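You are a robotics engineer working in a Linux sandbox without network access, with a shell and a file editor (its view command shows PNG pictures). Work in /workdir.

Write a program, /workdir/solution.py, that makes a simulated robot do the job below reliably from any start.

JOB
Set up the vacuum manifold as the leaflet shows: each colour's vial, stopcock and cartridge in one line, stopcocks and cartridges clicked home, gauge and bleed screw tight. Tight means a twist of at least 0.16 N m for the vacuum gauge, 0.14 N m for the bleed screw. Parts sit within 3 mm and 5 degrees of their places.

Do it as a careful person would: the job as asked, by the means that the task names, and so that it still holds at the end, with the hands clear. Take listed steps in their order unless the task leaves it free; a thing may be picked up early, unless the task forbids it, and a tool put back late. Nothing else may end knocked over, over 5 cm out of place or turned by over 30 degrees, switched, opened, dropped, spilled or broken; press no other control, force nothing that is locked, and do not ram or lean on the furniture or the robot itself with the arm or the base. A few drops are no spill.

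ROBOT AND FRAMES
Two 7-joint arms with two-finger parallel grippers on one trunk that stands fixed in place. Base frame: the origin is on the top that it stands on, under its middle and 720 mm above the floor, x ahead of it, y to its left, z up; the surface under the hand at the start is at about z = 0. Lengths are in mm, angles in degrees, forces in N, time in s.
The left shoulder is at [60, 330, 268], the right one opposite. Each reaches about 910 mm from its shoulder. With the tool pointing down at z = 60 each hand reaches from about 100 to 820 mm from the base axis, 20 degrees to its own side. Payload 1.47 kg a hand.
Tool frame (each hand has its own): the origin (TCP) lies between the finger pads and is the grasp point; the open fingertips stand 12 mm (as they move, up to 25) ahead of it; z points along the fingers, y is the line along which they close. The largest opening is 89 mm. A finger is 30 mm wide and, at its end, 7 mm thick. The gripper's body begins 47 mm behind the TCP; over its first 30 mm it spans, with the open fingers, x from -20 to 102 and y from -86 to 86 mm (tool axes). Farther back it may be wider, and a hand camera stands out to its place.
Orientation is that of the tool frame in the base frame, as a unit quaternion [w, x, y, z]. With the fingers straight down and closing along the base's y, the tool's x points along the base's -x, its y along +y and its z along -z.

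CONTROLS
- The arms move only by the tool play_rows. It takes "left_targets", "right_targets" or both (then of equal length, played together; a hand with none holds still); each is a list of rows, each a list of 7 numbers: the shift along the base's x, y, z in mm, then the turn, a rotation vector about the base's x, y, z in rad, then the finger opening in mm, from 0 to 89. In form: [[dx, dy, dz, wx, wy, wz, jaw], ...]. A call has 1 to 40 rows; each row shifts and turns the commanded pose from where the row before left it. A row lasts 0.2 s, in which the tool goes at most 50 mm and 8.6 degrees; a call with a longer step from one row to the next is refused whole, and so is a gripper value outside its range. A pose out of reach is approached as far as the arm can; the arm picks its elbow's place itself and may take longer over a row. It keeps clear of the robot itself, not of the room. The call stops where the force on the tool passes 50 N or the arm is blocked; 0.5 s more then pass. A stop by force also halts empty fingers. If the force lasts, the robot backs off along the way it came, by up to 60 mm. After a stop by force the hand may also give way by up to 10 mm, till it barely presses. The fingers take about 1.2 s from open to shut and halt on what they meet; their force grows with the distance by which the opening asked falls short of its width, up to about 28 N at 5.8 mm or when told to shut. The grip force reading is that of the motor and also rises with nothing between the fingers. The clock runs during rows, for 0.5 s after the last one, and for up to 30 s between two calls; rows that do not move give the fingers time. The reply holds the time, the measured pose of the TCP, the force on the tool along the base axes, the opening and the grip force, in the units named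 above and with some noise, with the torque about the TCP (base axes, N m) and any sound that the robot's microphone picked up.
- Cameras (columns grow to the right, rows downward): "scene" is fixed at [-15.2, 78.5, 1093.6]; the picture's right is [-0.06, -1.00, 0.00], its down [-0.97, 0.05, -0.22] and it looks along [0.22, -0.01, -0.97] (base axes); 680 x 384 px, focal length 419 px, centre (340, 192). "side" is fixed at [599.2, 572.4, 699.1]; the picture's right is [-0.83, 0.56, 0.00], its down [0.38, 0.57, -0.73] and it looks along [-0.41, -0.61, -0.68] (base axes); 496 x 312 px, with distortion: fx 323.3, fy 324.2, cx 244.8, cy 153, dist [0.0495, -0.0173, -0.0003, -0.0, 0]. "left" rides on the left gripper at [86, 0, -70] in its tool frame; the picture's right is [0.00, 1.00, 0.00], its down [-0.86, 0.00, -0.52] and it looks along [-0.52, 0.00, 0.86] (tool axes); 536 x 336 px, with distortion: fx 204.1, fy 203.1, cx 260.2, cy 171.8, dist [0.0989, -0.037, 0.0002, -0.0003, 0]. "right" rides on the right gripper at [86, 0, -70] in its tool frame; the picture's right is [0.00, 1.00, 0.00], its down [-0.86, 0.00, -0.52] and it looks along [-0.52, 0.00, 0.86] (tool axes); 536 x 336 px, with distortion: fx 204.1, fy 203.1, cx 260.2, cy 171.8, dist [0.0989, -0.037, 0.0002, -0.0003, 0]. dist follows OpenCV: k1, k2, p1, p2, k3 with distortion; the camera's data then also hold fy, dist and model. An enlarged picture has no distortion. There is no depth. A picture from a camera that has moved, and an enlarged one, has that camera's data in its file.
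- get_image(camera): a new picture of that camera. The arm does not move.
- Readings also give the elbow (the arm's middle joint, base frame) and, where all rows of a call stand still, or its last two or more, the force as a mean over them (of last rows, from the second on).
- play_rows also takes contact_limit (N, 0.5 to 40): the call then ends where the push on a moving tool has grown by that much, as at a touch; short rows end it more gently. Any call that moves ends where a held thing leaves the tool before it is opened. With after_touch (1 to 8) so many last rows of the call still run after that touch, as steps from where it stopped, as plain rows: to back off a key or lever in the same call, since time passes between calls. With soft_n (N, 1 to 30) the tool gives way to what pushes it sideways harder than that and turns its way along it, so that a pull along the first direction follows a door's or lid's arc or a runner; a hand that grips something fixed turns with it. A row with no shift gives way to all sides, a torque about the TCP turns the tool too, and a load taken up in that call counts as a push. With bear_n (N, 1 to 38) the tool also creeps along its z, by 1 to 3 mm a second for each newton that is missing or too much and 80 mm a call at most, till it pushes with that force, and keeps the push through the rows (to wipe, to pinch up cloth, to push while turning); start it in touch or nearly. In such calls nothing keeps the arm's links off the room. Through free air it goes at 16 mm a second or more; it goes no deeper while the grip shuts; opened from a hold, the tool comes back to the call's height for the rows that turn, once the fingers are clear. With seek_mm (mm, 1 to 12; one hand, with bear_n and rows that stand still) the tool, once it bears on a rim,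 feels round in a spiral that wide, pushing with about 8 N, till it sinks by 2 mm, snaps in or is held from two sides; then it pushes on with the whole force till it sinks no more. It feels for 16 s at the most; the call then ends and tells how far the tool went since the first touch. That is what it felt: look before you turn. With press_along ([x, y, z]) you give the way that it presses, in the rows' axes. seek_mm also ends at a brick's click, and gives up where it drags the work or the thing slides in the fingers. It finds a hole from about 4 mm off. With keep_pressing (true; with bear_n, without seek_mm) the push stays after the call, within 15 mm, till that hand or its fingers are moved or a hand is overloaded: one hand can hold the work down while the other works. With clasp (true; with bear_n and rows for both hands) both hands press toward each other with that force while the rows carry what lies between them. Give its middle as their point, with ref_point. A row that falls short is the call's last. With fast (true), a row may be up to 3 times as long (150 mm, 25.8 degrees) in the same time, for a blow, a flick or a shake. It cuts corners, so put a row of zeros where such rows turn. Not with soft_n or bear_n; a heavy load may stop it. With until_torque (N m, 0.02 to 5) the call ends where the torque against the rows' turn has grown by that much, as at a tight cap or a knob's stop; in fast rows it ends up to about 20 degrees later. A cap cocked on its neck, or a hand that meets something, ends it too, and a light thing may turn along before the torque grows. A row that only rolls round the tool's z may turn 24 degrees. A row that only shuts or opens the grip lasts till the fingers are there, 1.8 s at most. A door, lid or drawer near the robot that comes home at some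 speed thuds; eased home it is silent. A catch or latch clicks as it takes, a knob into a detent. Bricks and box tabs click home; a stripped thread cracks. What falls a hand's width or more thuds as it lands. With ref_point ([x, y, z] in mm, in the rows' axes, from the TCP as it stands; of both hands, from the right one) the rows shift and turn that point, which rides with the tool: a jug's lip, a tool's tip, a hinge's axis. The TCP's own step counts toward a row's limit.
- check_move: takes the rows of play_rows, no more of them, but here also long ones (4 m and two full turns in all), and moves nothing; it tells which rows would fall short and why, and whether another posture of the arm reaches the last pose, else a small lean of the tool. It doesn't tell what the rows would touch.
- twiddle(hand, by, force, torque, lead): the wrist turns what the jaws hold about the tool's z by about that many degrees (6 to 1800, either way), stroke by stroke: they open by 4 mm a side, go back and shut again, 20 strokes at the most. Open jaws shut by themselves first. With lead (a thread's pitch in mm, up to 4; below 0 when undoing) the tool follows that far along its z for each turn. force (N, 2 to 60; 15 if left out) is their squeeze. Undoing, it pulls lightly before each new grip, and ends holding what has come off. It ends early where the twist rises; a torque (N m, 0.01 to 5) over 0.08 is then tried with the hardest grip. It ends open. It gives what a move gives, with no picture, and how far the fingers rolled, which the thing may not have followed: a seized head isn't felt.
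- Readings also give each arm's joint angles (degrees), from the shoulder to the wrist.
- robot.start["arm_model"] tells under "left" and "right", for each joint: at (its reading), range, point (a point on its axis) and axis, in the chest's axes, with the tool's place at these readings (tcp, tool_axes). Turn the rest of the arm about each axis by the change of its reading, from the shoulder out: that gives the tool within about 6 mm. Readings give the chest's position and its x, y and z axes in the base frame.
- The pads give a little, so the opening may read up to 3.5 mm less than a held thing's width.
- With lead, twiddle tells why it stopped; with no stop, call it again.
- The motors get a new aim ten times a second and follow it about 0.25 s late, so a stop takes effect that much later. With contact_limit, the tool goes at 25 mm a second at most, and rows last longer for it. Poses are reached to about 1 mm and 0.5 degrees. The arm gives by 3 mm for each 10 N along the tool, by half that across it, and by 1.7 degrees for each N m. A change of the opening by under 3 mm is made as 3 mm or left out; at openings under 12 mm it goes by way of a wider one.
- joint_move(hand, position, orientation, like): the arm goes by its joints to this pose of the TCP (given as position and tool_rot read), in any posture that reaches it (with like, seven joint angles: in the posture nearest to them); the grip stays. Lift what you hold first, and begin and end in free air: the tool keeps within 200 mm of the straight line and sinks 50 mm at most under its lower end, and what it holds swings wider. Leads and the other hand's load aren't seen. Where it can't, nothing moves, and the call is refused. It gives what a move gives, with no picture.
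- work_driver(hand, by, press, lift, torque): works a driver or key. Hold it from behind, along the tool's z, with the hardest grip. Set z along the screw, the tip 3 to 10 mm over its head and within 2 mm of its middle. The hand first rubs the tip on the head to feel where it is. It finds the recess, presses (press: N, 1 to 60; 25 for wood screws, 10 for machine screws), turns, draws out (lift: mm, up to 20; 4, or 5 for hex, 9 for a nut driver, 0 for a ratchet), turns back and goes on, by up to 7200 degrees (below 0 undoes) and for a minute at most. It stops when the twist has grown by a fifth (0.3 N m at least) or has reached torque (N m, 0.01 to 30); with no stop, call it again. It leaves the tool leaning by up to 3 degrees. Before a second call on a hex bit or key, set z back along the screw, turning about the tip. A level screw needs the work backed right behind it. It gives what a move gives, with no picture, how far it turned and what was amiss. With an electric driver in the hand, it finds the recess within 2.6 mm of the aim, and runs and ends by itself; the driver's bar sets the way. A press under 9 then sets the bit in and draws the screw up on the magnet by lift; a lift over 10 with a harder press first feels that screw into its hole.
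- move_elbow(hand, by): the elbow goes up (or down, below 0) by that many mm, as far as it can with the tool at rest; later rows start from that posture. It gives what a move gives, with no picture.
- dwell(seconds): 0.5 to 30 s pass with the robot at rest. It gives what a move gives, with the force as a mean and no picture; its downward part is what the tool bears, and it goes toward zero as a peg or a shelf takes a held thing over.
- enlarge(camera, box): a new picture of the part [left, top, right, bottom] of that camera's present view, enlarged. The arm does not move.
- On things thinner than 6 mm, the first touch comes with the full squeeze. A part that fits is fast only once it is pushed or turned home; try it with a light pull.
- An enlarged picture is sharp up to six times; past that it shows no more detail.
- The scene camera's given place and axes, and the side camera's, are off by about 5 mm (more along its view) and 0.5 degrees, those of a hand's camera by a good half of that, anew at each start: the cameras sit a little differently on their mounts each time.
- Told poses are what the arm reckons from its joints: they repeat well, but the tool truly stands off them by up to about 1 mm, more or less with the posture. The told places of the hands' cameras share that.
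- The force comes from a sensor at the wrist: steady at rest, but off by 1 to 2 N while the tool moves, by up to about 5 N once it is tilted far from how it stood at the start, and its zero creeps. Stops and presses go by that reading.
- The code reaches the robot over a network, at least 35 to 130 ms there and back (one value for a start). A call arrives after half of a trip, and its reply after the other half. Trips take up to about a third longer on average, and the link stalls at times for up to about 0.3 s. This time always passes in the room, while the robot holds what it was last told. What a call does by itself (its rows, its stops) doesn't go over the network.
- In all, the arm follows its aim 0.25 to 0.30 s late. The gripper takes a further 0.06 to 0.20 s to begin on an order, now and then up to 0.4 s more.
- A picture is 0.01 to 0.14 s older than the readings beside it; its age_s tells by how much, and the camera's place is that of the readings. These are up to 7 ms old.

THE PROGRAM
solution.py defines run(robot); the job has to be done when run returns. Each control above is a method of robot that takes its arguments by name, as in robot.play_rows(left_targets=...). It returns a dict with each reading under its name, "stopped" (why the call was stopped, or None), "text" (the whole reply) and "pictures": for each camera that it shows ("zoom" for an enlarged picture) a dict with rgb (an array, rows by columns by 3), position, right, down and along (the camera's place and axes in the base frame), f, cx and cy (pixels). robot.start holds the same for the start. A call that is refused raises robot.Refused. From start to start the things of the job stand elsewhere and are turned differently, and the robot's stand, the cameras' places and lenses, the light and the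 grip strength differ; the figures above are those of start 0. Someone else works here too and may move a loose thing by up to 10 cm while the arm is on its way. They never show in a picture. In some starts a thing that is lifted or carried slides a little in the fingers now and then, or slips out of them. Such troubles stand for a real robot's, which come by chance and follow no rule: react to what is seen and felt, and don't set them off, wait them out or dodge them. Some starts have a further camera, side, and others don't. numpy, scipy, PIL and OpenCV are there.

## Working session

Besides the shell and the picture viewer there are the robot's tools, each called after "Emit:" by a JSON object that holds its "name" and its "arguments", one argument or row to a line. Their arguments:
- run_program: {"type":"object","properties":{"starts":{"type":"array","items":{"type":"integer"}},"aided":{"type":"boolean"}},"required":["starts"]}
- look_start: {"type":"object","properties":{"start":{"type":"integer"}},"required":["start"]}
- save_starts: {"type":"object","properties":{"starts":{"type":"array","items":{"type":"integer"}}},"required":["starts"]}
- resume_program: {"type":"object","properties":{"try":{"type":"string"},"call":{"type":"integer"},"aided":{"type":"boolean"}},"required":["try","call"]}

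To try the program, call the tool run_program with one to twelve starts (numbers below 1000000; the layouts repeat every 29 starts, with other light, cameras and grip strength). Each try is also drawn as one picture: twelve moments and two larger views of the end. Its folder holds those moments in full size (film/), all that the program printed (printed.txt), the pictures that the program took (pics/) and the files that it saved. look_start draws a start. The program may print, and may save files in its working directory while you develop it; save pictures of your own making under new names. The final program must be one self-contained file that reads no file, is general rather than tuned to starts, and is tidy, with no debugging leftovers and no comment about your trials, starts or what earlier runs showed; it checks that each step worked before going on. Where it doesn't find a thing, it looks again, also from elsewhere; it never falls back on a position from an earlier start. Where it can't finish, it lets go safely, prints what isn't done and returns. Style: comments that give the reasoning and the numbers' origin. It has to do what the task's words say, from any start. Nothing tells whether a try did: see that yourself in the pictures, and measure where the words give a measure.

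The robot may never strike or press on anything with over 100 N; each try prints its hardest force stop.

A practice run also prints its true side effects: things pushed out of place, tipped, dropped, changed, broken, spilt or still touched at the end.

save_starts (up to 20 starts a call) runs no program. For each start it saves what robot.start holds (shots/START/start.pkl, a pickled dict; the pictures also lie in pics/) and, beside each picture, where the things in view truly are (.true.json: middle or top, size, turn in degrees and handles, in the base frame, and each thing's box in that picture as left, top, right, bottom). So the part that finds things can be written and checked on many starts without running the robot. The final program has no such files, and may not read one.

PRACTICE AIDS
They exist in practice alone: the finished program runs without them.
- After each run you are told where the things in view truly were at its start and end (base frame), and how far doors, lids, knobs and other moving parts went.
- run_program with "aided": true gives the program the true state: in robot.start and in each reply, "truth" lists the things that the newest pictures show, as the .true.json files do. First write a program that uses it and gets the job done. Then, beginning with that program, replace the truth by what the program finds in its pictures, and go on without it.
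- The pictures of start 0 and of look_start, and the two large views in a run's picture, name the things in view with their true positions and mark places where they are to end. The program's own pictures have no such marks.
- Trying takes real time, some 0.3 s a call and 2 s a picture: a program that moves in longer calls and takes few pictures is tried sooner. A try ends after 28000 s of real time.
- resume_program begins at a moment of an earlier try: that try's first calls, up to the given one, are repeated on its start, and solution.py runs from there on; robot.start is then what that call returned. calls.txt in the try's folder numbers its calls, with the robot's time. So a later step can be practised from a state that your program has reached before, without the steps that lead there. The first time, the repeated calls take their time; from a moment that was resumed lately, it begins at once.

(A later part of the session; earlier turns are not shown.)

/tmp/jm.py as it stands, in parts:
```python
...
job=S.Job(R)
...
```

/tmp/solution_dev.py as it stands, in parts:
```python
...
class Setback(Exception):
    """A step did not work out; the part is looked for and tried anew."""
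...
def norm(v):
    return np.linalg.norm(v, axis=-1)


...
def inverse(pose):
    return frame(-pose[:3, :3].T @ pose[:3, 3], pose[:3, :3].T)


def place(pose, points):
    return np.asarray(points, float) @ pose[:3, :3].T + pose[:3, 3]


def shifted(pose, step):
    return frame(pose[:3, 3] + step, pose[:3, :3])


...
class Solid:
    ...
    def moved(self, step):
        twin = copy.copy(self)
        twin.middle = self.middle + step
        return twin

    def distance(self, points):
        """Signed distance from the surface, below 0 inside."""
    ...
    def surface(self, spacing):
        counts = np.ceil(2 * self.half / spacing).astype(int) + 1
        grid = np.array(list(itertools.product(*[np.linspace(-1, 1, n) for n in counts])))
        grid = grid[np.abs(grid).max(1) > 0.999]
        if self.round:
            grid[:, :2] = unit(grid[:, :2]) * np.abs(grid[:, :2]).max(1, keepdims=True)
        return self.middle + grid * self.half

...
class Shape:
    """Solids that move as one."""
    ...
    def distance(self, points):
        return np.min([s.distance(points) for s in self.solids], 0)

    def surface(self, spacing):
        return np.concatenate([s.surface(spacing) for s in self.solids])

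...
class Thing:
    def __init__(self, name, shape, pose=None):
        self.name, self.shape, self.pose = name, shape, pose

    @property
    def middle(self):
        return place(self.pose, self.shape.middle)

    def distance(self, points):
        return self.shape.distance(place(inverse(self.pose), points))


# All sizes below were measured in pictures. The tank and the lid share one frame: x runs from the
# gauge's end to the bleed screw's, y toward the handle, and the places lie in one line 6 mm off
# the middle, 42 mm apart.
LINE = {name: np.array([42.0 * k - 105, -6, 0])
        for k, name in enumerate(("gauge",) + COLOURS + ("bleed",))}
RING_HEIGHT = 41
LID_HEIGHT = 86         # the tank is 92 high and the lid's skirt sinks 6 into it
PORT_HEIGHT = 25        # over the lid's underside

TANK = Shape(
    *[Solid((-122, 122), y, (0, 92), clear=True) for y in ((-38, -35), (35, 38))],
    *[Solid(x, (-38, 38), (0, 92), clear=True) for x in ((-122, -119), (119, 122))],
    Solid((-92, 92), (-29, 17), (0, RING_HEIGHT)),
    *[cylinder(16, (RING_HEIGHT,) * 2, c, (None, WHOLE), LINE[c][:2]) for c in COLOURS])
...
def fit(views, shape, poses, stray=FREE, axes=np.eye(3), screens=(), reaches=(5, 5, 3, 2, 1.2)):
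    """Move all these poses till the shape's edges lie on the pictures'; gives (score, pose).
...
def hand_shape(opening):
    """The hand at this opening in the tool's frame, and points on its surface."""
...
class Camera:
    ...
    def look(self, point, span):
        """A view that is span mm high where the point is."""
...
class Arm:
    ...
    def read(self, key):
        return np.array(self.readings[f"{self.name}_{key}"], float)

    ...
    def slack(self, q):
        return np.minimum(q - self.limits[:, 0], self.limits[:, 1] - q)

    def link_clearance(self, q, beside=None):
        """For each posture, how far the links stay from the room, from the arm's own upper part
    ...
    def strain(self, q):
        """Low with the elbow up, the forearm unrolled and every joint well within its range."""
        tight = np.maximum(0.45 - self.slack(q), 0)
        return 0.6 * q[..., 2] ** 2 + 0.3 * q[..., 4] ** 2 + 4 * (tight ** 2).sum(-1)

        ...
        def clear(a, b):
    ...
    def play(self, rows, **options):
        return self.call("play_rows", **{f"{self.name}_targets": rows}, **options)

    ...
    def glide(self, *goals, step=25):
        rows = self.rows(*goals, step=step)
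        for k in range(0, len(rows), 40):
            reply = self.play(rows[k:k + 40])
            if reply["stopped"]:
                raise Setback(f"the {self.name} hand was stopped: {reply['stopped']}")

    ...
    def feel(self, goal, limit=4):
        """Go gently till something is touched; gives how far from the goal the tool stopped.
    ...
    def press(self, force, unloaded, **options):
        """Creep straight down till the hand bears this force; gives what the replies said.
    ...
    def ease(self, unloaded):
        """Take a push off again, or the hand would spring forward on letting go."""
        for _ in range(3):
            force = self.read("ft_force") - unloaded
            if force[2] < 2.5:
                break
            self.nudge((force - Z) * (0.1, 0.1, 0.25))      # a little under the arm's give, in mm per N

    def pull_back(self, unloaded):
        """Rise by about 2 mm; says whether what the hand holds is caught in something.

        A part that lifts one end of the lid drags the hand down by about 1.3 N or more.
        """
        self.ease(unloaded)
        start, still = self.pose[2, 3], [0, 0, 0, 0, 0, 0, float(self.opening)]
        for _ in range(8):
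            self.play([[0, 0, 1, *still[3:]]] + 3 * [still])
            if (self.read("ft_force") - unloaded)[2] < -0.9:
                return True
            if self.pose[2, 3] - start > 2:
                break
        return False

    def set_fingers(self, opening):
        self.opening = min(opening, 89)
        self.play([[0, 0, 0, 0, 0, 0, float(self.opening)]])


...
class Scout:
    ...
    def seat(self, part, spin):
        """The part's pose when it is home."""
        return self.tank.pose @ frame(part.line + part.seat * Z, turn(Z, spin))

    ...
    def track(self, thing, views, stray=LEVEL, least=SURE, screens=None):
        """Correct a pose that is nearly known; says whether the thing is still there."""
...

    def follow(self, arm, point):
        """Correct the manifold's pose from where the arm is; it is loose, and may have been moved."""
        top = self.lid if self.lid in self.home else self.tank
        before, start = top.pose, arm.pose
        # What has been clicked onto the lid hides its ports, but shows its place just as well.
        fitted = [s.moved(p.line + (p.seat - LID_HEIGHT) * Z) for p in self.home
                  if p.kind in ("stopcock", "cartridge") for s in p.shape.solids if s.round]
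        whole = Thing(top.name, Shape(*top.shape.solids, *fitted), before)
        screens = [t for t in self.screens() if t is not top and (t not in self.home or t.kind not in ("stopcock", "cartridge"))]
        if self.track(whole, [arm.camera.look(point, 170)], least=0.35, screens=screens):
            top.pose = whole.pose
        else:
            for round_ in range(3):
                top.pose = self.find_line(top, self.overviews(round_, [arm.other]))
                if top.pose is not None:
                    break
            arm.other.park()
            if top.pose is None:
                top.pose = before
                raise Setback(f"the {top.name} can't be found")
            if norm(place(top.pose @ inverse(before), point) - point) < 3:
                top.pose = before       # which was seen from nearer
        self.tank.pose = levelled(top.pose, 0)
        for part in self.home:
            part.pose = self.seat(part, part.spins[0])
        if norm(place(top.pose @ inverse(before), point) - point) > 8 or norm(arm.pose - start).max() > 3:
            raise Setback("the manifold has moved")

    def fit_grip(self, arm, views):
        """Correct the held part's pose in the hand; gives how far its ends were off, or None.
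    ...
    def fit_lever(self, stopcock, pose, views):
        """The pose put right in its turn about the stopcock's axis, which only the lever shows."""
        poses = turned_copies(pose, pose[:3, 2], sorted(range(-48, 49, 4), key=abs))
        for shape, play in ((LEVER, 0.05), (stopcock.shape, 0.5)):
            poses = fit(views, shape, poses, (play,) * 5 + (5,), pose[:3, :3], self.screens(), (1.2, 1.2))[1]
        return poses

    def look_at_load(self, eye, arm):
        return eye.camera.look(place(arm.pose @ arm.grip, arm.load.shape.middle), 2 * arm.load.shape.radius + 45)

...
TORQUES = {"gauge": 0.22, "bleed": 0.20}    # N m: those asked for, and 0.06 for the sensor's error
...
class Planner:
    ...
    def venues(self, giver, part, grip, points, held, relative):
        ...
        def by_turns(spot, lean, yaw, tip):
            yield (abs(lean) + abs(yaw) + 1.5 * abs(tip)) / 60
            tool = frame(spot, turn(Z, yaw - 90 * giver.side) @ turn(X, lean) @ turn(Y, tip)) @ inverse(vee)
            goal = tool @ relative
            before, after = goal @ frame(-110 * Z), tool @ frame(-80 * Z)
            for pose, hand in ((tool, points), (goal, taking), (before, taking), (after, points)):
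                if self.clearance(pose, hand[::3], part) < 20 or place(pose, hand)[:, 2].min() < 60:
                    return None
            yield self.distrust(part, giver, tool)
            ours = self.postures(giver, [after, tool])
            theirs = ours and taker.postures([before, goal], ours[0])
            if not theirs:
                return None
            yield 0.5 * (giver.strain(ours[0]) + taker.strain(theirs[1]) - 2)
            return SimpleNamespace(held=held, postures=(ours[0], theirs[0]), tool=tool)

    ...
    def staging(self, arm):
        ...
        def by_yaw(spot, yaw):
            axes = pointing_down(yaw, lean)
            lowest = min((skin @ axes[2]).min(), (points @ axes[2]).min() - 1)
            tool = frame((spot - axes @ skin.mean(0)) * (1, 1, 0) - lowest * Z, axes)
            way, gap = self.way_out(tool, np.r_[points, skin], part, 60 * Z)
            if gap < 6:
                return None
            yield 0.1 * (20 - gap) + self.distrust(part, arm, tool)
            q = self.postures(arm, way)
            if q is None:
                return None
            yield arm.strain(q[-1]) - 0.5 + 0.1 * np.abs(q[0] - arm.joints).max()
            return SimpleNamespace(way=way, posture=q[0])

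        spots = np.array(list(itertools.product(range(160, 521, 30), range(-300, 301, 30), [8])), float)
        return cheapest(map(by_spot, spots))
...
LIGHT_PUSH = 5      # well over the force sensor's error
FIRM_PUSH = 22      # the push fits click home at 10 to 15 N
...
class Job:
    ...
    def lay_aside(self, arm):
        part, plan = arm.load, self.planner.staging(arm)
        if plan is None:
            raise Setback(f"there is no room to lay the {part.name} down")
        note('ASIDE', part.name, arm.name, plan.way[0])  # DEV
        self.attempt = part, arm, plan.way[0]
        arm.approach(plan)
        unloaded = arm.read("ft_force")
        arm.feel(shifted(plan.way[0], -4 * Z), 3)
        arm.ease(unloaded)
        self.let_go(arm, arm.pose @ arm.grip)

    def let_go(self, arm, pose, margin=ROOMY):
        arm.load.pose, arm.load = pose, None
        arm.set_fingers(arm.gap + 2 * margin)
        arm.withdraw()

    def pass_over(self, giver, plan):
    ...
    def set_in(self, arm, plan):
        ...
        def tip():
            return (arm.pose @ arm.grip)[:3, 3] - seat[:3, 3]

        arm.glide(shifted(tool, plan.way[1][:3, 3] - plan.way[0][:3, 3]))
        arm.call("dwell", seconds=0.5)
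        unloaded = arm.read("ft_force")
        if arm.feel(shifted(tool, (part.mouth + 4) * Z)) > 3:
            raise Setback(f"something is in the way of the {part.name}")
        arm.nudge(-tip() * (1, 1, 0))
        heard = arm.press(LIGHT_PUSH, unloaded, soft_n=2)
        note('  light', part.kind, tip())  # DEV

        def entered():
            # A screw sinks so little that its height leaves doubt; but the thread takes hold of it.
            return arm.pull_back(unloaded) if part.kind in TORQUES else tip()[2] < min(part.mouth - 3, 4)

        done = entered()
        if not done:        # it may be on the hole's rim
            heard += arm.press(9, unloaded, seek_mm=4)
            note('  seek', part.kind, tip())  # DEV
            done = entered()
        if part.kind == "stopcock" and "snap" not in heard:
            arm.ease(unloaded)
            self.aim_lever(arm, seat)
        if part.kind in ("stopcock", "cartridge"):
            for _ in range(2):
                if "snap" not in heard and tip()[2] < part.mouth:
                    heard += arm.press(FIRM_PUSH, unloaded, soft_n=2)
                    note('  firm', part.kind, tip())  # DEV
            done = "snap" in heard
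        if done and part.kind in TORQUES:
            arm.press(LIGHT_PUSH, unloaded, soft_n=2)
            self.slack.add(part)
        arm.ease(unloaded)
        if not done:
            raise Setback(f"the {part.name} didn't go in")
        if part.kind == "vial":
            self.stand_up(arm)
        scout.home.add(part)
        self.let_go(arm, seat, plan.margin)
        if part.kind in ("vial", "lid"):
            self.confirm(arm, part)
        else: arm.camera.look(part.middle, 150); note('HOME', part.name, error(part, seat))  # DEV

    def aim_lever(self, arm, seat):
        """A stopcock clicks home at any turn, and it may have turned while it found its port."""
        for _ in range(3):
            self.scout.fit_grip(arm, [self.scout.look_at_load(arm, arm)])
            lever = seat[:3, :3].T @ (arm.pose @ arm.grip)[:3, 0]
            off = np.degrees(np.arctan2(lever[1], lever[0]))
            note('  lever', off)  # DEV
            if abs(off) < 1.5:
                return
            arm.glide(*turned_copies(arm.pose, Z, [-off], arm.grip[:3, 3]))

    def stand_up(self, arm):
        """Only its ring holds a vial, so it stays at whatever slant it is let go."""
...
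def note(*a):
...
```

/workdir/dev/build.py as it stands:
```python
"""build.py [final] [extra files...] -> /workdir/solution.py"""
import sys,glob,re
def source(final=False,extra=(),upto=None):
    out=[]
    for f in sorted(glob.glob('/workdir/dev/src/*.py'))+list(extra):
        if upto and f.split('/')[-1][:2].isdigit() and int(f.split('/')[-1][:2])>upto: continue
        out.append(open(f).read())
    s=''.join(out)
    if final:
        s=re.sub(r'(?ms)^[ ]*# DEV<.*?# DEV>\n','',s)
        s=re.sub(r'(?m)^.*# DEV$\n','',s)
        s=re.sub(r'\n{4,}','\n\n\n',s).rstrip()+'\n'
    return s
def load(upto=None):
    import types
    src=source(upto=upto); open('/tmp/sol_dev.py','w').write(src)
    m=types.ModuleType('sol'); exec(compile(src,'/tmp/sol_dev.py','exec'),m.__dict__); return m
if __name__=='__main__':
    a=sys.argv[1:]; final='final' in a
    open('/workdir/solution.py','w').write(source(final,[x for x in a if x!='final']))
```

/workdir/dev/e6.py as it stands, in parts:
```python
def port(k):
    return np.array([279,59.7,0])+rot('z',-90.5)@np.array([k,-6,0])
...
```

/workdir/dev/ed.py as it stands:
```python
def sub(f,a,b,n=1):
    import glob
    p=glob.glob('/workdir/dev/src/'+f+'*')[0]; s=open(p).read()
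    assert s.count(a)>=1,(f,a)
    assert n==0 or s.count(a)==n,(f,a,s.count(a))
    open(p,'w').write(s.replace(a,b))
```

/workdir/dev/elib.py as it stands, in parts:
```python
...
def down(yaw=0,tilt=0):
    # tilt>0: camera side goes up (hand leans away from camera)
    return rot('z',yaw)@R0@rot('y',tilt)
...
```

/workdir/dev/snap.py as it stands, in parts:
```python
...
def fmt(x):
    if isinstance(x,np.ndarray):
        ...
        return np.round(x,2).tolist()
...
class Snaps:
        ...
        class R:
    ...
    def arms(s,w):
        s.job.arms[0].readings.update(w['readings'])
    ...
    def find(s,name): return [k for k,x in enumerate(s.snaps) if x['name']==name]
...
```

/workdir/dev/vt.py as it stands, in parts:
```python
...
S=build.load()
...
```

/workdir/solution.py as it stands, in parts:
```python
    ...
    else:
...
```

```bash
cd /workdir && cp /tmp/solution_dev.py solution.py && cat > /tmp/e2.py <<'E'
import sys; sys.path.insert(0,'/workdir/dev')
from ed import sub
sub('04','''        tight = np.maximum(0.45 - self.slack(q), 0)
        return 0.6 * q[..., 2] ** 2 + 0.3 * q[..., 4] ** 2 + 4 * (tight ** 2).sum(-1)''','''        tight, sideways = np.maximum(0.45 - self.slack(q), 0), np.sin(q[..., 1]) * np.sin(q[..., 2])
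        return 0.6 * q[..., 2] ** 2 + 2 * sideways ** 2 + 0.3 * q[..., 4] ** 2 + 4 * (tight ** 2).sum(-1)''')
sub('04',''' def pull_back(self, unloaded):
        """Rise by about 2 mm; says whether what the hand holds is caught in something.

        A part that lifts one end of the lid drags the hand down by about 1.3 N or more.
        """
        self.ease(unloaded)
        start, still = self.pose[2, 3], [0, 0, 0, 0, 0, 0, float(self.opening)]
        for _ in range(8):
            self.play([[0, 0, 1, *still[3:]]] + 3 * [still])
            if (self.read("ft_force") - unloaded)[2] < -0.9:
                return True
            if self.pose[2, 3] - start > 2:
                break
        return False

    def set_fingers''',''' def set_fingers''')
sub('06','''            yield 0.5 * (giver.strain(ours[0]) + taker.strain(theirs[1]) - 2)
''','''            yield 0.6 * (giver.strain(ours[0]) + taker.strain(theirs[1]) - 1.6)
            yield (20 - min(giver.link_clearance(np.array(ours)).min(), taker.link_clearance(np.array(theirs)).min())) / 10
''')
sub('06','''            return SimpleNamespace(way=way, posture=q[0])

        spots''','''            return SimpleNamespace(way=way, posture=q[0], spare=place(tool, points)[:, 2].min() - 1)

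        spots''')
sub('07','''        arm.feel(shifted(plan.way[0], -4 * Z), 3)
        arm.ease(unloaded)''','''        # A part that touches down aslant swivels flat between the pads as the hand goes on down.
        arm.feel(shifted(plan.way[0], -3 * Z), 8)
        if plan.spare > 5:
            arm.feel(shifted(plan.way[0], -plan.spare * Z), max(8 - (arm.read("ft_force") - unloaded)[2], 1))
        arm.ease(unloaded)''')
sub('07','''        heard = arm.press(LIGHT_PUSH, unloaded, soft_n=2)
        note('  light', part.kind, tip())  # DEV

        def entered():
            # A screw sinks so little that its height leaves doubt; but the thread takes hold of it.
            return arm.pull_back(unloaded) if part.kind in TORQUES else tip()[2] < min(part.mouth - 3, 4)

        done = entered()
        if not done:        # it may be on the hole's rim
            heard += arm.press(9, unloaded, seek_mm=4)
            note('  seek', part.kind, tip())  # DEV
            done = entered()
''','''        # A cartridge's tip is a close fit. The bleed screw's thread stops it 5 mm short of its seat.
        heard = arm.press(12 if part.kind == "cartridge" else LIGHT_PUSH, unloaded)
        entered = 6.2 if part.kind == "bleed" else min(part.mouth - 3, 4.5)
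        note('  light', part.kind, tip())  # DEV
        if tip()[2] > entered and "snap" not in heard:      # it may be on the hole's rim
            heard += arm.press(9, unloaded, seek_mm=4)
            note('  seek', part.kind, tip())  # DEV
        done = tip()[2] < entered
''')
sub('07','''heard += arm.press(FIRM_PUSH, unloaded, soft_n=2)''','''heard += arm.press(FIRM_PUSH, unloaded)''')
sub('07','''        if done and part.kind in TORQUES:
            arm.press(LIGHT_PUSH, unloaded, soft_n=2)
            self.slack.add(part)
        arm.ease(unloaded)
        if not done:
            raise Setback(f"the {part.name} didn't go in")
        if part.kind == "vial":
            self.stand_up(arm)
''','''        arm.ease(unloaded)
        if not (done or (part.kind not in ("vial", "lid") and self.holds_fast(arm, seat[:3, 3]))):
            raise Setback(f"the {part.name} didn't go in")
        if part.kind == "vial":
            self.stand_up(arm)
        if part.kind in TORQUES:
            self.slack.add(part)
''')
sub('07','''    def aim_lever(self, arm, seat):
        """A stopcock clicks home at any turn, and it may have turned while it found its port."""
        for _ in range(3):
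            self.scout.fit_grip(arm, [self.scout.look_at_load(arm, arm)])
            lever = seat[:3, :3].T @ (arm.pose @ arm.grip)[:3, 0]
''','''    def holds_fast(self, arm, port):
        """Whether a part that seems not to be in is in after all; it would carry the lid off.

        The wrist hardly feels so light a load, so rise by 10 mm and see if the lid comes along.
        """
        start, before = arm.pose, self.scout.sight_manifold(arm, port)
        arm.glide(shifted(start, 10 * Z), step=3)
        after = self.scout.sight_manifold(arm, port)
        note('  HOLDS', before, after)  # DEV
        if before is None or (after is not None and norm(place(after @ inverse(before), port) - port) < 3):
            return False
        arm.glide(start, step=2)
        return True

    def aim_lever(self, arm, seat):
        """A stopcock clicks home at any turn, and it may have turned while it found its port."""
        for _ in range(3):
            pose = self.scout.fit_lever(arm.load, arm.pose @ arm.grip, [self.scout.look_at_load(arm, arm)])
            arm.grip, lever = inverse(arm.pose) @ pose, seat[:3, :3].T @ pose[:3, 0]
''')
sub('05','''    def follow(self, arm, point):
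        """Correct the manifold's pose from where the arm is; it is loose, and may have been moved."""
        top = self.lid if self.lid in self.home else self.tank
        before, start = top.pose, arm.pose
        # What has been clicked onto the lid hides its ports, but shows its place just as well.
        fitted = [s.moved(p.line + (p.seat - LID_HEIGHT) * Z) for p in self.home
                  if p.kind in ("stopcock", "cartridge") for s in p.shape.solids if s.round]
        whole = Thing(top.name, Shape(*top.shape.solids, *fitted), before)
        screens = [t for t in self.screens() if t is not top and (t not in self.home or t.kind not in ("stopcock", "cartridge"))]
        if self.track(whole, [arm.camera.look(point, 170)], least=0.35, screens=screens):
            top.pose = whole.pose
        else:
''','''    @property
    def top(self):
        return self.lid if self.lid in self.home else self.tank

    def sight_manifold(self, arm, point):
        """The pose of the tank, or of the lid once that is on, from one look at this point; or None."""
        # What has been clicked onto the lid hides its ports, but shows its place just as well.
        fitted = [p for p in self.home if p.kind in ("stopcock", "cartridge")]
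        solids = [s.moved(p.line + (p.seat - LID_HEIGHT) * Z) for p in fitted for s in p.shape.solids if s.round]
        whole = Thing(self.top.name, Shape(*self.top.shape.solids, *solids), self.top.pose)
        screens = [t for t in self.screens() if t is not self.top and t not in fitted]
        return whole.pose if self.track(whole, [arm.camera.look(point, 170)], least=0.35, screens=screens) else None

    def follow(self, arm, point):
        """Correct the manifold's pose from where the arm is; it is loose, and may have been moved."""
        top, before, start = self.top, self.top.pose, arm.pose
        seen = self.sight_manifold(arm, point)
        if seen is not None:
            top.pose = seen
        else:
''')
E
python /tmp/e2.py && python dev/build.py && cat > /tmp/v2.py <<'E'
import sys,time
sys.path.insert(0,'/workdir/dev')
from snap import *
def show(R,k):
    f,a,kw=R.load(k); t=time.time(); p=f(*a,**kw); t=time.time()-t
    nm=a[0].name if hasattr(a[0],'name') else ''
    if p is None: print(R.start,k,R.name,nm,'NONE %.1fs'%t, fmt(getattr(a[0],'pose',None))); return
    if R.name=='picking': print(R.start,k,nm,p.arm.name,p.use,'cost %.2f'%p.cost,fmt(p.way[0]),'%.1fs'%t,'q',np.degrees(p.posture).round())
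    if R.name=='meeting': print(R.start,k,'meet cost %.2f'%p.cost,fmt(p.tool),[np.degrees(q).round().tolist() for q in p.postures],'%.1fs'%t)
if __name__=='__main__':
  for spec in sys.argv[1:]:
    d,ks=spec.split(':'); R=Snaps(d)
    for k in ks.split(','):
        if k in('picking','meeting'):
            for j in R.find(k): show(R,j)
        elif k.startswith('-'): show(R,R.find('picking')[int(k)])
        else: show(R,int(k))
E
timeout 550 python /tmp/v2.py 021_start114:57,60 021_start111:-1,-4 021_start99:-1,-12
```

```text
114 57 bleed screw right pass cost 2.96 [[239.0, -55.2, 40.6] z[-0.0, -0.0, -1.0] x[-0.96, 0.29, 0.0]] 5.1s q [  58.  -16.   -1.  155.   -1.   40. -106.]
114 60 meet cost 1.54 [[329.4, -25.7, 240.4] z[-0.0, 1.0, -0.002] x[-0.93, 0.0, 0.37]] [[-19.0, 32.0, 29.0, 150.0, -84.0, -75.0, -68.0], [29.0, 29.0, -16.0, 148.0, 105.0, -83.0, 18.0]] 1.4s
111 209 picking green cartridge NONE 29.3s [[247.0, 115.0, 7.2] z[0.481, -0.875, 0.047] x[0.88, 0.48, -0.0]]
111 203 picking green cartridge NONE 28.5s [[247.1, 115.0, 7.2] z[0.482, -0.875, 0.047] x[0.88, 0.48, -0.0]]
99 140 picking blue stopcock NONE 8.7s [[105.5, -404.7, 6.5] z[-0.839, -0.545, -0.0] x[-0.51, 0.79, -0.34]]
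99 115 picking blue stopcock NONE 9.9s [[105.6, -404.7, 6.5] z[-0.838, -0.546, 0.0] x[-0.51, 0.79, -0.34]]
```

```bash
cd /workdir && cat > dev/why.py <<'E'
import sys,time,heapq,itertools,collections,linecache
sys.path.insert(0,'/workdir/dev')
from snap import *
C=collections.Counter()
def cheapest(options, patience=150000):
    order = itertools.count()
    queue = [(0, next(order), option) for option in options]
    while queue and next(order) < patience:
        cost, rank, option = heapq.heappop(queue)
        fr=option.gi_frame
        try:
            heapq.heappush(queue, (cost + max(next(option), 0), rank, option))
        except StopIteration as end:
            if isinstance(end.value, SimpleNamespace):
                end.value.cost = cost
                return end.value
            if not end.value: C[(option.__name__,fr.f_lineno,linecache.getline(fr.f_code.co_filename,fr.f_lineno-1).strip()[:110])]+=1
            for finer in end.value or ():
                heapq.heappush(queue, (cost, next(order), finer))
    if queue: print('patience ran out at cost',cost)
    return None
S.cheapest=cheapest
from importlib import import_module
sys.path.insert(0,'/tmp')
import v2
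for spec in sys.argv[1:]:
    d,k=spec.split(':'); R=Snaps(d); C.clear(); v2.show(R,int(k))
    for key,n in C.most_common(): print('  ',n,key)
    p=R.args[0]
    if hasattr(p,'middle'): print('  near',[(t.name,round(float(t.distance(p.middle)))) for t in R.job.room.things if t.pose is not None and t is not p and t.distance(p.middle)<120])
E
timeout 550 python dev/why.py 021_start111:209 021_start99:140
```

```text
111 209 picking green cartridge NONE 28.9s [[247.0, 115.0, 7.2] z[0.481, -0.875, 0.047] x[0.88, 0.48, -0.0]]
   13212 ('by_place', 1782, 'if held is None or (use == "pass" and held.bare < 8):')
   5944 ('by_place', 1792, 'if self.clearance(tool, points, part) < 0.8 or hand.distance(place(held.grip, part.skin[::3])).min() < 1:')
   390 ('by_direction', 1751, "if abs(closing[2]) > 0.44:      # beyond 26 degrees the lower finger can't get round the part")
   16 ('by_place', 1796, 'if gap < 0.8:')
   16 ('by_arm', 1808, 'if q is None:')
  near [('tank', 27), ('manifold lid', 83), ('red vial', 101), ('yellow vial', 69), ('green vial', 52), ('blue vial', 61), ('green stopcock', 112), ('blue stopcock', 117)]
99 140 picking blue stopcock NONE 9.1s [[105.5, -404.7, 6.5] z[-0.839, -0.545, -0.0] x[-0.51, 0.79, -0.34]]
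   23280 ('by_place', 1782, 'if held is None or (use == "pass" and held.bare < 8):')
   4500 ('by_place', 1792, 'if self.clearance(tool, points, part) < 0.8 or hand.distance(place(held.grip, part.skin[::3])).min() < 1:')
   390 ('by_direction', 1751, "if abs(closing[2]) > 0.44:      # beyond 26 degrees the lower finger can't get round the part")
  near [('base', 12), ('fittings holder', 84)]
```

```bash
cd /workdir && ls runs/022* runs/023*; cat runs/023*/solution.py | tail -45; head -c 3500 runs/023*/printed.txt; ls /tmp/*.py | tail -40 | tr '\n' ' '
```

```text
runs/022_start0:
calls.txt
film
film.png
jm.pkl
log.txt
pics
printed.txt
solution.py

runs/022_start1:
calls.txt
film
film.png
jm.pkl
log.txt
pics
printed.txt
solution.py

runs/022_start2:
calls.txt
film
film.png
jm.pkl
log.txt
pics
printed.txt
solution.py

runs/022_start3:
calls.txt
film
film.png
jm.pkl
log.txt
pics
printed.txt
solution.py

runs/023_start12:
calls.txt
film
film.png
log.txt
pics
printed.txt
probe.pkl
solution.py
    def new_travel(self, goal):
        try: travel(self, goal)
        except NoWay as e:
            n = SNAPS[0]; SNAPS[0] += 1
            if SNAPS[1] is None: SNAPS[1] = open('snaps.pkl', 'wb')
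            pickle.dump(dict(cls='Arm', name='travel', self=dev_pack(self), args=[goal], kw={}, world=dev_world()), SNAPS[1]); SNAPS[1].flush()
            note('@%d' % n, 'NOWAY', e); raise
    Arm.travel = new_travel
DEV_SETBACKS = 12
DEV_CALLS = 1300
def run(robot):
    dev_install()
    JOB.append(Job(DevRobot(robot)))
    try: JOB[0].work()
    except DevStop: print('dev stop')
    except Exception:
        note(traceback.format_exc()); print(traceback.format_exc()[-700:])
    note('CPU', time.process_time())
# DEV>

def run(robot):
    import re
    job = Job(robot); JOB.append(job)
    data = []
    for arm in job.arms: arm.park()
    pick = int(robot.start['pictures']['left']['rgb'].sum()) % 1
    for arm, az in ((job.arms[1], -68), (job.arms[0], 75)):
        out = turn(Z, az) @ X; tan = np.cross(Z, out)
        for opening in ((24,) if arm.name == 'right' else (43,)):
            arm.set_fingers(opening)
            for pitch in (0, 12, 20, 30, 42, 55):
                for roll in (0, 45, 90, 135, 180):
                    ahead = -Z * np.cos(np.radians(pitch)) - out * np.sin(np.radians(pitch))
                    axes = axes_along(ahead, out) @ turn(Z, roll)
                    low = (hand_shape(opening)[1] @ axes[2]).min()
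                    at = lambda r, h: frame(arm.shoulder * (1, 1, 0) + out * r + (h - low) * Z, axes)
                    q = arm.posture(at(190, 110))
                    if q is None: data.append(dict(arm=arm.name, pitch=pitch, roll=roll, text='no posture')); continue
                    try: arm.travel(q)
                    except Setback as e: data.append(dict(arm=arm.name, pitch=pitch, roll=roll, text=str(e))); continue
                    rows = arm.rows(at(190, 1.5), at(40, 1.5), step=400, swivel=60)
                    text = arm.call("check_move", **{f"{arm.name}_targets": rows})["text"]
                    data.append(dict(arm=arm.name, pitch=pitch, roll=roll, text=text, tool=at(40, 1.5), out=out, opening=opening, q=arm.joints))
                    pickle.dump(data, open('probe.pkl', 'wb'))
        arm.park()
/tmp/e1.py /tmp/e2.py /tmp/jm.py /tmp/jm2.py /tmp/jm3.py /tmp/m.py /tmp/m2.py /tmp/p1.py /tmp/p2.py /tmp/p3.py /tmp/p4.py /tmp/p5.py /tmp/p6.py /tmp/p7.py /tmp/pr.py /tmp/r1.py /tmp/sol_021.py /tmp/sol_dev.py /tmp/solution_dev.py /tmp/t1.py /tmp/t2.py /tmp/t3.py /tmp/t4.py /tmp/t5.py /tmp/t6.py /tmp/v1.py /tmp/v2.py 
```

```bash
cd /workdir && cat /tmp/pr.py; python /tmp/pr.py 2>&1 | cut -c1-200 | head -70
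```

```text
import sys,re; sys.path.insert(0,'/tmp')
from jm import *
P=pickle.load(open(sorted(glob.glob('/workdir/runs/023_*/probe.pkl'))[0],'rb'))
for d in P:
    m=re.search(r'row (\d): ([^;]*); short by ([\d.]+)',d['text'])
    if not m: print(d['arm'][0],d['pitch'],d['roll'],d['text'][:60]); continue
    arm=job.arms[d['arm']=='right']; tool=S.shifted(d['tool'],d['out']*float(m[3]))
    shape=S.hand_shape(d['opening'])[0]
    ds=[arm.base.distance(S.place(tool,s.surface(4))).min() for s in shape.solids]
    q=arm.posture(tool,d['q'])
    b=arm.forward(q)[1] if q is not None else None
    print(d['arm'][0],d['pitch'],d['roll'],'row',m[1],m[2][:28],'| r %.0f'%(40+float(m[3])),'tips %.0f mid %.0f up %.0f knuck %.0f body %.0f %.0f sock %.0f cam %.0f'%(min(ds[0],ds[5]),min(ds[1],ds[6]),min(ds[2],ds[7]),min(ds[3],ds[4],ds[8],ds[9]),ds[10],ds[11],ds[12],min(ds[13:])), None if b is None else (arm.base.distance(b[6:])-arm.RADII[6:]))
880 moves; refused 28
r 0 0 row 2 the arm would meet the robot | r 124 tips 35 mid 34 up 37 knuck 48 body 29 19 sock -1 cam 85 None
r 0 45 row 2 the arm would meet the robot | r 118 tips 19 mid 14 up 14 knuck 6 body -4 -14 sock -2 cam 66 None
r 0 90 row 2 the arm would meet the robot | r 147 tips 53 mid 47 up 45 knuck 11 body 22 21 sock 59 cam 69 [72. 66. 84. 29. 31.]
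r 0 135 row 2 the arm would meet the robot | r 126 tips 27 mid 22 up 22 knuck 13 body 3 -6 sock 68 cam -7 None
r 0 180 row 2 the arm would meet the robot | r 177 tips 87 mid 86 up 89 knuck 100 body 82 72 sock 138 cam -7 [73. 70. 85. 59. 61.]
r 12 0 row 2 joint 4 at its end (1 is at  | r 125 tips 31 mid 34 up 40 knuck 52 body 40 37 sock 17 cam 105 [76. 75. 86. 59. 47.]
r 12 45 row 2 joint 4 at its end (1 is at  | r 125 tips 21 mid 23 up 23 knuck 19 body 13 11 sock 22 cam 91 [76. 74. 85. 59. 47.]
r 12 90 row 2 the arm would meet the robot | r 127 tips 28 mid 28 up 27 knuck -1 body 13 19 sock 56 cam 62 [78. 77. 88. 61. 49.]
r 12 135 row 2 joint 4, 7 at its end (1 is  | r 129 tips 25 mid 27 up 27 knuck 23 body 17 15 sock 87 cam 4 [79. 77. 89. 63. 51.]
r 12 180 row 2 the arm would meet the robot | r 158 tips 63 mid 66 up 73 knuck 84 body 73 70 sock 134 cam -13 [105. 111. 125.  92.  80.]
r 20 0 row 2 the arm would meet the robot | r 94 tips -3 mid 5 up 11 knuck 25 body 16 18 sock -1 cam 85 [82. 81. 89. 61. 41.]
r 20 45 row 2 the arm would meet the robot | r 97 tips -5 mid -5 up -2 knuck -0 body -6 -4 sock 7 cam 76 [85. 84. 93. 64. 44.]
r 20 90 row 2 joint 4 at its end (1 is at  | r 118 tips 16 mid 19 up 21 knuck -3 body 12 23 sock 58 cam 60 [102. 106. 115.  85.  65.]
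r 20 135 row 2 the arm would meet the robot | r 101 tips -2 mid -1 up 2 knuck 4 body -2 0 sock 69 cam -9 [88. 88. 96. 68. 48.]
r 20 180 row 2 the arm would meet the robot | r 150 tips 53 mid 58 up 66 knuck 79 body 72 74 sock 136 cam -10 [129. 139. 152. 117.  97.]
r 30 0 row 2 the arm would meet the robot | r 90 tips -4 mid 0 up 9 knuck 24 body 22 29 sock 11 cam 94 [119. 121. 127.  97.  66.]
r 30 45 row 2 the arm would meet the robot | r 100 tips -6 mid -2 up 5 knuck 9 body 8 16 sock 25 cam 92 [126. 130. 137. 107.  76.]
r 30 90 row 2 the arm would meet the robot | r 103 tips 2 mid 5 up 9 knuck -8 body 9 24 sock 57 cam 56 [129. 134. 141. 110.  79.]
r 30 135 row 2 the arm would meet the robot | r 101 tips -5 mid -1 up 6 knuck 10 body 9 17 sock 81 cam 1 [126. 131. 138. 108.  77.]
r 30 180 row 2 the arm would meet the robot | r 121 tips 21 mid 31 up 40 knuck 54 body 53 60 sock 117 cam -23 [143. 150. 159. 128.  97.]
r 42 0 row 2 the arm would meet the robot | r 100 tips 1 mid 11 up 23 knuck 37 body 42 57 sock 41 cam 111 [ 72.  67.  84. 149. 108.]
r 42 45 row 2 the arm would meet the robot | r 106 tips -1 mid 6 up 16 knuck 22 body 28 43 sock 50 cam 105 [ 73.  69.  87. 155. 114.]
r 42 90 row 2 the arm would meet the robot | r 103 tips -0 mid 6 up 14 knuck 5 body 23 44 sock 72 cam 66 [ 71.  67.  84. 152. 111.]
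r 42 135 row 2 the arm would meet the robot | r 107 tips 0 mid 7 up 17 knuck 23 body 29 44 sock 98 cam 20 [ 74.  70.  88. 156. 115.]
r 42 180 row 2 the arm would meet the robot | r 101 tips 2 mid 12 up 24 knuck 38 body 43 58 sock 106 cam -21 [ 72.  69.  84. 150. 109.]
r 55 0 row 2 the arm would meet the robot | r 103 tips 2 mid 15 up 29 knuck 44 body 56 78 sock 64 cam 111 [107. 114. 134. 190. 138.]
r 55 45 row 2 the arm would meet the robot | r 106 tips -1 mid 10 up 23 knuck 30 body 44 65 sock 70 cam 106 [111. 121. 137. 193. 141.]
r 55 90 row 2 the arm would meet the robot | r 106 tips 2 mid 12 up 24 knuck 23 body 42 69 sock 90 cam 78 [114. 125. 137. 193. 141.]
r 55 135 row 2 the arm would meet the robot | r 107 tips 0 mid 11 up 24 knuck 31 body 45 66 sock 108 cam 39 [115. 125. 138. 194. 142.]
r 55 180 row 2 the arm would meet the robot | r 94 tips -6 mid 6 up 21 knuck 35 body 47 69 sock 105 cam -1 [122. 128. 134. 181. 129.]
l 0 0 row 2 the arm would meet the robot | r 123 tips 35 mid 34 up 37 knuck 50 body 28 18 sock -2 cam 84 None
l 0 45 row 2 the arm would meet the robot | r 133 tips 28 mid 23 up 23 knuck 17 body 10 1 sock 13 cam 80 None
l 0 90 row 2 the arm would meet the robot | r 181 tips 78 mid 72 up 69 knuck 39 body 56 55 sock 92 cam 100 [103. 108. 128.  63.  65.]
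l 0 135 row 2 the arm would meet the robot | r 178 tips 73 mid 68 up 68 knuck 58 body 54 46 sock 119 cam 31 [ 84.  83. 101.  60.  62.]
l 0 180 row 2 the arm would meet the robot | r 177 tips 89 mid 88 up 90 knuck 102 body 82 72 sock 138 cam -7 [ 91.  93. 111.  59.  61.]
l 12 0 row 2 the arm would meet the robot | r 127 tips 35 mid 38 up 44 knuck 57 body 42 39 sock 19 cam 107 [78. 77. 88. 61. 50.]
l 12 45 row 2 the arm would meet the robot | r 127 tips 18 mid 19 up 20 knuck 19 body 15 13 sock 24 cam 94 [77. 76. 87. 61. 50.]
l 12 90 row 2 the arm would meet the robot | r 129 tips 21 mid 22 up 21 knuck -5 body 15 21 sock 58 cam 64 [79. 78. 90. 63. 52.]
l 12 135 row 2 the arm would meet the robot | r 127 tips 18 mid 19 up 20 knuck 19 body 15 13 sock 85 cam 3 [77. 76. 87. 61. 50.]
l 12 180 row 2 the arm would meet the robot | r 156 tips 63 mid 66 up 72 knuck 85 body 71 68 sock 133 cam -15 [104. 110. 123.  90.  79.]
l 20 0 row 2 the arm would meet the robot | r 93 tips -1 mid 6 up 12 knuck 28 body 16 17 sock -2 cam 85 [82. 81. 88. 61. 40.]
l 20 45 row 2 the arm would meet the robot | r 106 tips -2 mid -1 up 3 knuck 7 body 3 5 sock 15 cam 85 [90. 86. 94. 74. 53.]
l 20 90 row 2 the arm would meet the robot | r 119 tips 10 mid 12 up 13 knuck -8 body 13 24 sock 59 cam 62 [103. 106. 117.  87.  66.]
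l 20 135 row 2 the arm would meet the robot | r 100 tips -7 mid -7 up -3 knuck 1 body -3 -1 sock 69 cam -10 [87. 87. 96. 68. 47.]
l 20 180 row 2 the arm would meet the robot | r 141 tips 46 mid 51 up 59 knuck 73 body 64 65 sock 127 cam -19 [123. 131. 143. 109.  88.]
l 30 0 row 2 the arm would meet the robot | r 87 tips -4 mid 0 up 9 knuck 25 body 19 27 sock 8 cam 91 [117. 119. 124.  94.  64.]
l 30 45 row 2 the arm would meet the robot | r 110 tips 0 mid 4 up 11 knuck 16 body 18 26 sock 35 cam 102 [ 93.  80.  84. 117.  87.]
l 30 90 row 2 the arm would meet the robot | r 110 tips 1 mid 4 up 9 knuck -6 body 16 31 sock 64 cam 62 [ 93.  80.  85. 117.  87.]
l 30 135 row 2 the arm would meet the robot | r 106 tips -4 mid 0 up 7 knuck 12 body 14 22 sock 86 cam 5 [130. 136. 145. 113.  83.]
l 30 180 row 2 the arm would meet the robot | r 120 tips 22 mid 32 up 41 knuck 56 body 52 60 sock 116 cam -24 [143. 149. 158. 127.  97.]
l 42 0 row 2 the arm would meet the robot | r 97 tips 1 mid 11 up 22 knuck 38 body 39 54 sock 38 cam 108 [ 72.  68.  84. 146. 105.]
l 42 45 row 2 the arm would meet the robot | r 110 tips -0 mid 7 up 17 knuck 24 body 32 47 sock 54 cam 108 [ 76.  72.  91. 159. 118.]
l 42 90 row 2 the arm would meet the robot | r 109 tips -0 mid 6 up 14 knuck 7 body 29 51 sock 78 cam 71 [ 76.  72.  90. 158. 117.]
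l 42 135 row 2 the arm would meet the robot | r 106 tips -4 mid 3 up 13 knuck 20 body 28 43 sock 97 cam 20 [ 74.  68.  87. 155. 114.]
l 42 180 row 2 the arm would meet the robot | r 96 tips 0 mid 10 up 21 knuck 38 body 38 53 sock 101 cam -26 [ 73.  72.  84. 145. 104.]
l 55 0 row 2 the arm would meet the robot | r 100 tips 3 mid 15 up 29 knuck 45 body 53 75 sock 62 cam 108 [105. 112. 131. 187. 136.]
l 55 45 row 2 the arm would meet the robot | r 108 tips -1 mid 10 up 23 knuck 31 body 46 67 sock 72 cam 108 [113. 123. 139. 195. 144.]
l 55 90 row 2 the arm would meet the robot | r 107 tips -1 mid 9 up 21 knuck 20 body 43 70 sock 91 cam 79 [114. 124. 138. 194. 143.]
l 55 135 row 2 the arm would meet the robot | r 104 tips -5 mid 6 up 19 knuck 27 body 42 63 sock 105 cam 37 [111. 122. 135. 191. 140.]
l 55 180 row 2 the arm would meet the robot | r 90 tips -7 mid 5 up 20 knuck 36 body 43 65 sock 101 cam -5 [116. 122. 128. 177. 126.]
```

```bash
cd /workdir && cat > /tmp/pr2.py <<'E'
import sys,re; sys.path.insert(0,'/tmp')
from jm import *
P=pickle.load(open(sorted(glob.glob('/workdir/runs/023_*/probe.pkl'))[0],'rb'))
print(P[20]['text'])
for d in P:
    m=re.search(r'row (\d): ([^;]*); short by ([\d.]+)',d['text'])
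    if not m or d['pitch']<20 or 'meet' not in m[2]: continue
    arm=job.arms[d['arm']=='right']; tool=S.shifted(d['tool'],d['out']*float(m[3]))
    shape=S.hand_shape(d['opening'])[0]
    pts=S.place(tool,np.concatenate([s.surface(3) for s in shape.solids]))
    r=S.norm((pts-arm.shoulder)[:,:2]); z=pts[:,2]
    print(d['arm'][0],d['pitch'],d['roll'],' '.join('%d:%.0f'%(h,r[(z>=h)&(z<h2)].min()) for h,h2 in zip((0,10,20,30,50,80,120),(10,20,30,50,80,120,200)) if ((z>=h)&(z<h2)).any()))
E
python /tmp/pr2.py | cut -c1-400
```

```text
880 moves; refused 28
right hand would fall short: row 2 (row 2: the arm would meet the robot's body; short by 60.0 mm and 0.0 degrees; no clear posture reaches the last pose from here)
r 20 0 0:78 10:72 20:76 30:79 50:86 80:76 120:71
r 20 45 0:90 10:66 20:67 30:67 50:70 80:66 120:68
r 20 135 0:94 10:70 20:71 30:71 50:74 80:63 120:66
r 20 180 0:133 10:128 20:131 30:134 50:141 80:62 120:64
r 30 0 0:78 10:65 20:68 30:72 50:84 80:93 120:83
r 30 45 0:95 10:76 20:66 30:69 50:76 80:80 120:88
r 30 90 0:101 10:76 20:74 30:77 50:74 80:64 120:79
r 30 135 0:96 10:77 20:67 30:70 50:77 80:73 120:73
r 30 180 0:109 10:96 20:99 30:103 50:115 80:67 120:49
r 42 0 0:208 10:86 20:75 30:73 50:91 80:114 120:113
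r 42 45 0:98 10:89 20:76 30:71 50:80 80:98 120:112
r 42 90 0:95 10:98 20:72 30:75 50:82 80:77 120:96
r 42 135 0:99 10:90 20:77 30:72 50:81 80:96 120:92
r 42 180 0:87 10:76 20:74 30:83 50:100 80:78 120:51
r 55 0 0:203 10:196 20:189 30:83 50:74 80:99 120:136
r 55 45 0:204 10:98 20:91 30:77 50:71 80:95 120:116
r 55 90 0:93 10:92 20:105 30:74 50:84 80:95 120:117
r 55 135 0:95 10:89 20:80 30:72 50:83 80:111 120:111
r 55 180 0:77 10:71 20:66 30:72 50:100 80:91 120:71
l 20 0 0:79 10:74 20:77 30:80 50:87 80:73 120:70
l 20 45 0:107 10:77 20:70 30:71 50:75 80:75 120:77
l 20 90 0:131 10:88 20:84 30:84 50:76 80:64 120:76
l 20 135 0:101 10:71 20:64 30:65 50:69 80:62 120:65
l 20 180 0:126 10:121 20:124 30:127 50:134 80:53 120:55
l 30 0 0:78 10:66 20:68 30:72 50:84 80:88 120:80
l 30 45 0:112 10:98 20:76 30:72 50:78 80:90 120:98
l 30 90 0:117 10:121 20:75 30:73 50:74 80:66 120:77
l 30 135 0:108 10:94 20:72 30:68 50:74 80:78 120:77
l 30 180 0:110 10:97 20:100 30:104 50:116 80:66 120:48
l 42 0 0:205 10:86 20:75 30:73 50:88 80:111 120:110
l 42 45 0:109 10:101 20:88 30:72 50:79 80:95 120:114
l 42 90 0:109 10:113 20:122 30:72 50:78 80:79 120:89
l 42 135 0:105 10:97 20:84 30:68 50:75 80:91 120:92
l 42 180 0:85 10:74 20:72 30:81 50:97 80:71 120:46
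l 55 0 0:200 10:193 20:186 30:85 50:75 80:99 120:134
l 55 45 0:207 10:102 20:97 30:82 50:71 80:89 120:118
l 55 90 0:100 10:104 20:118 30:71 50:73 80:92 120:99
l 55 135 0:97 10:92 20:91 30:69 50:67 80:94 120:109
l 55 180 0:77 10:70 20:65 30:72 50:99 80:87 120:67
```

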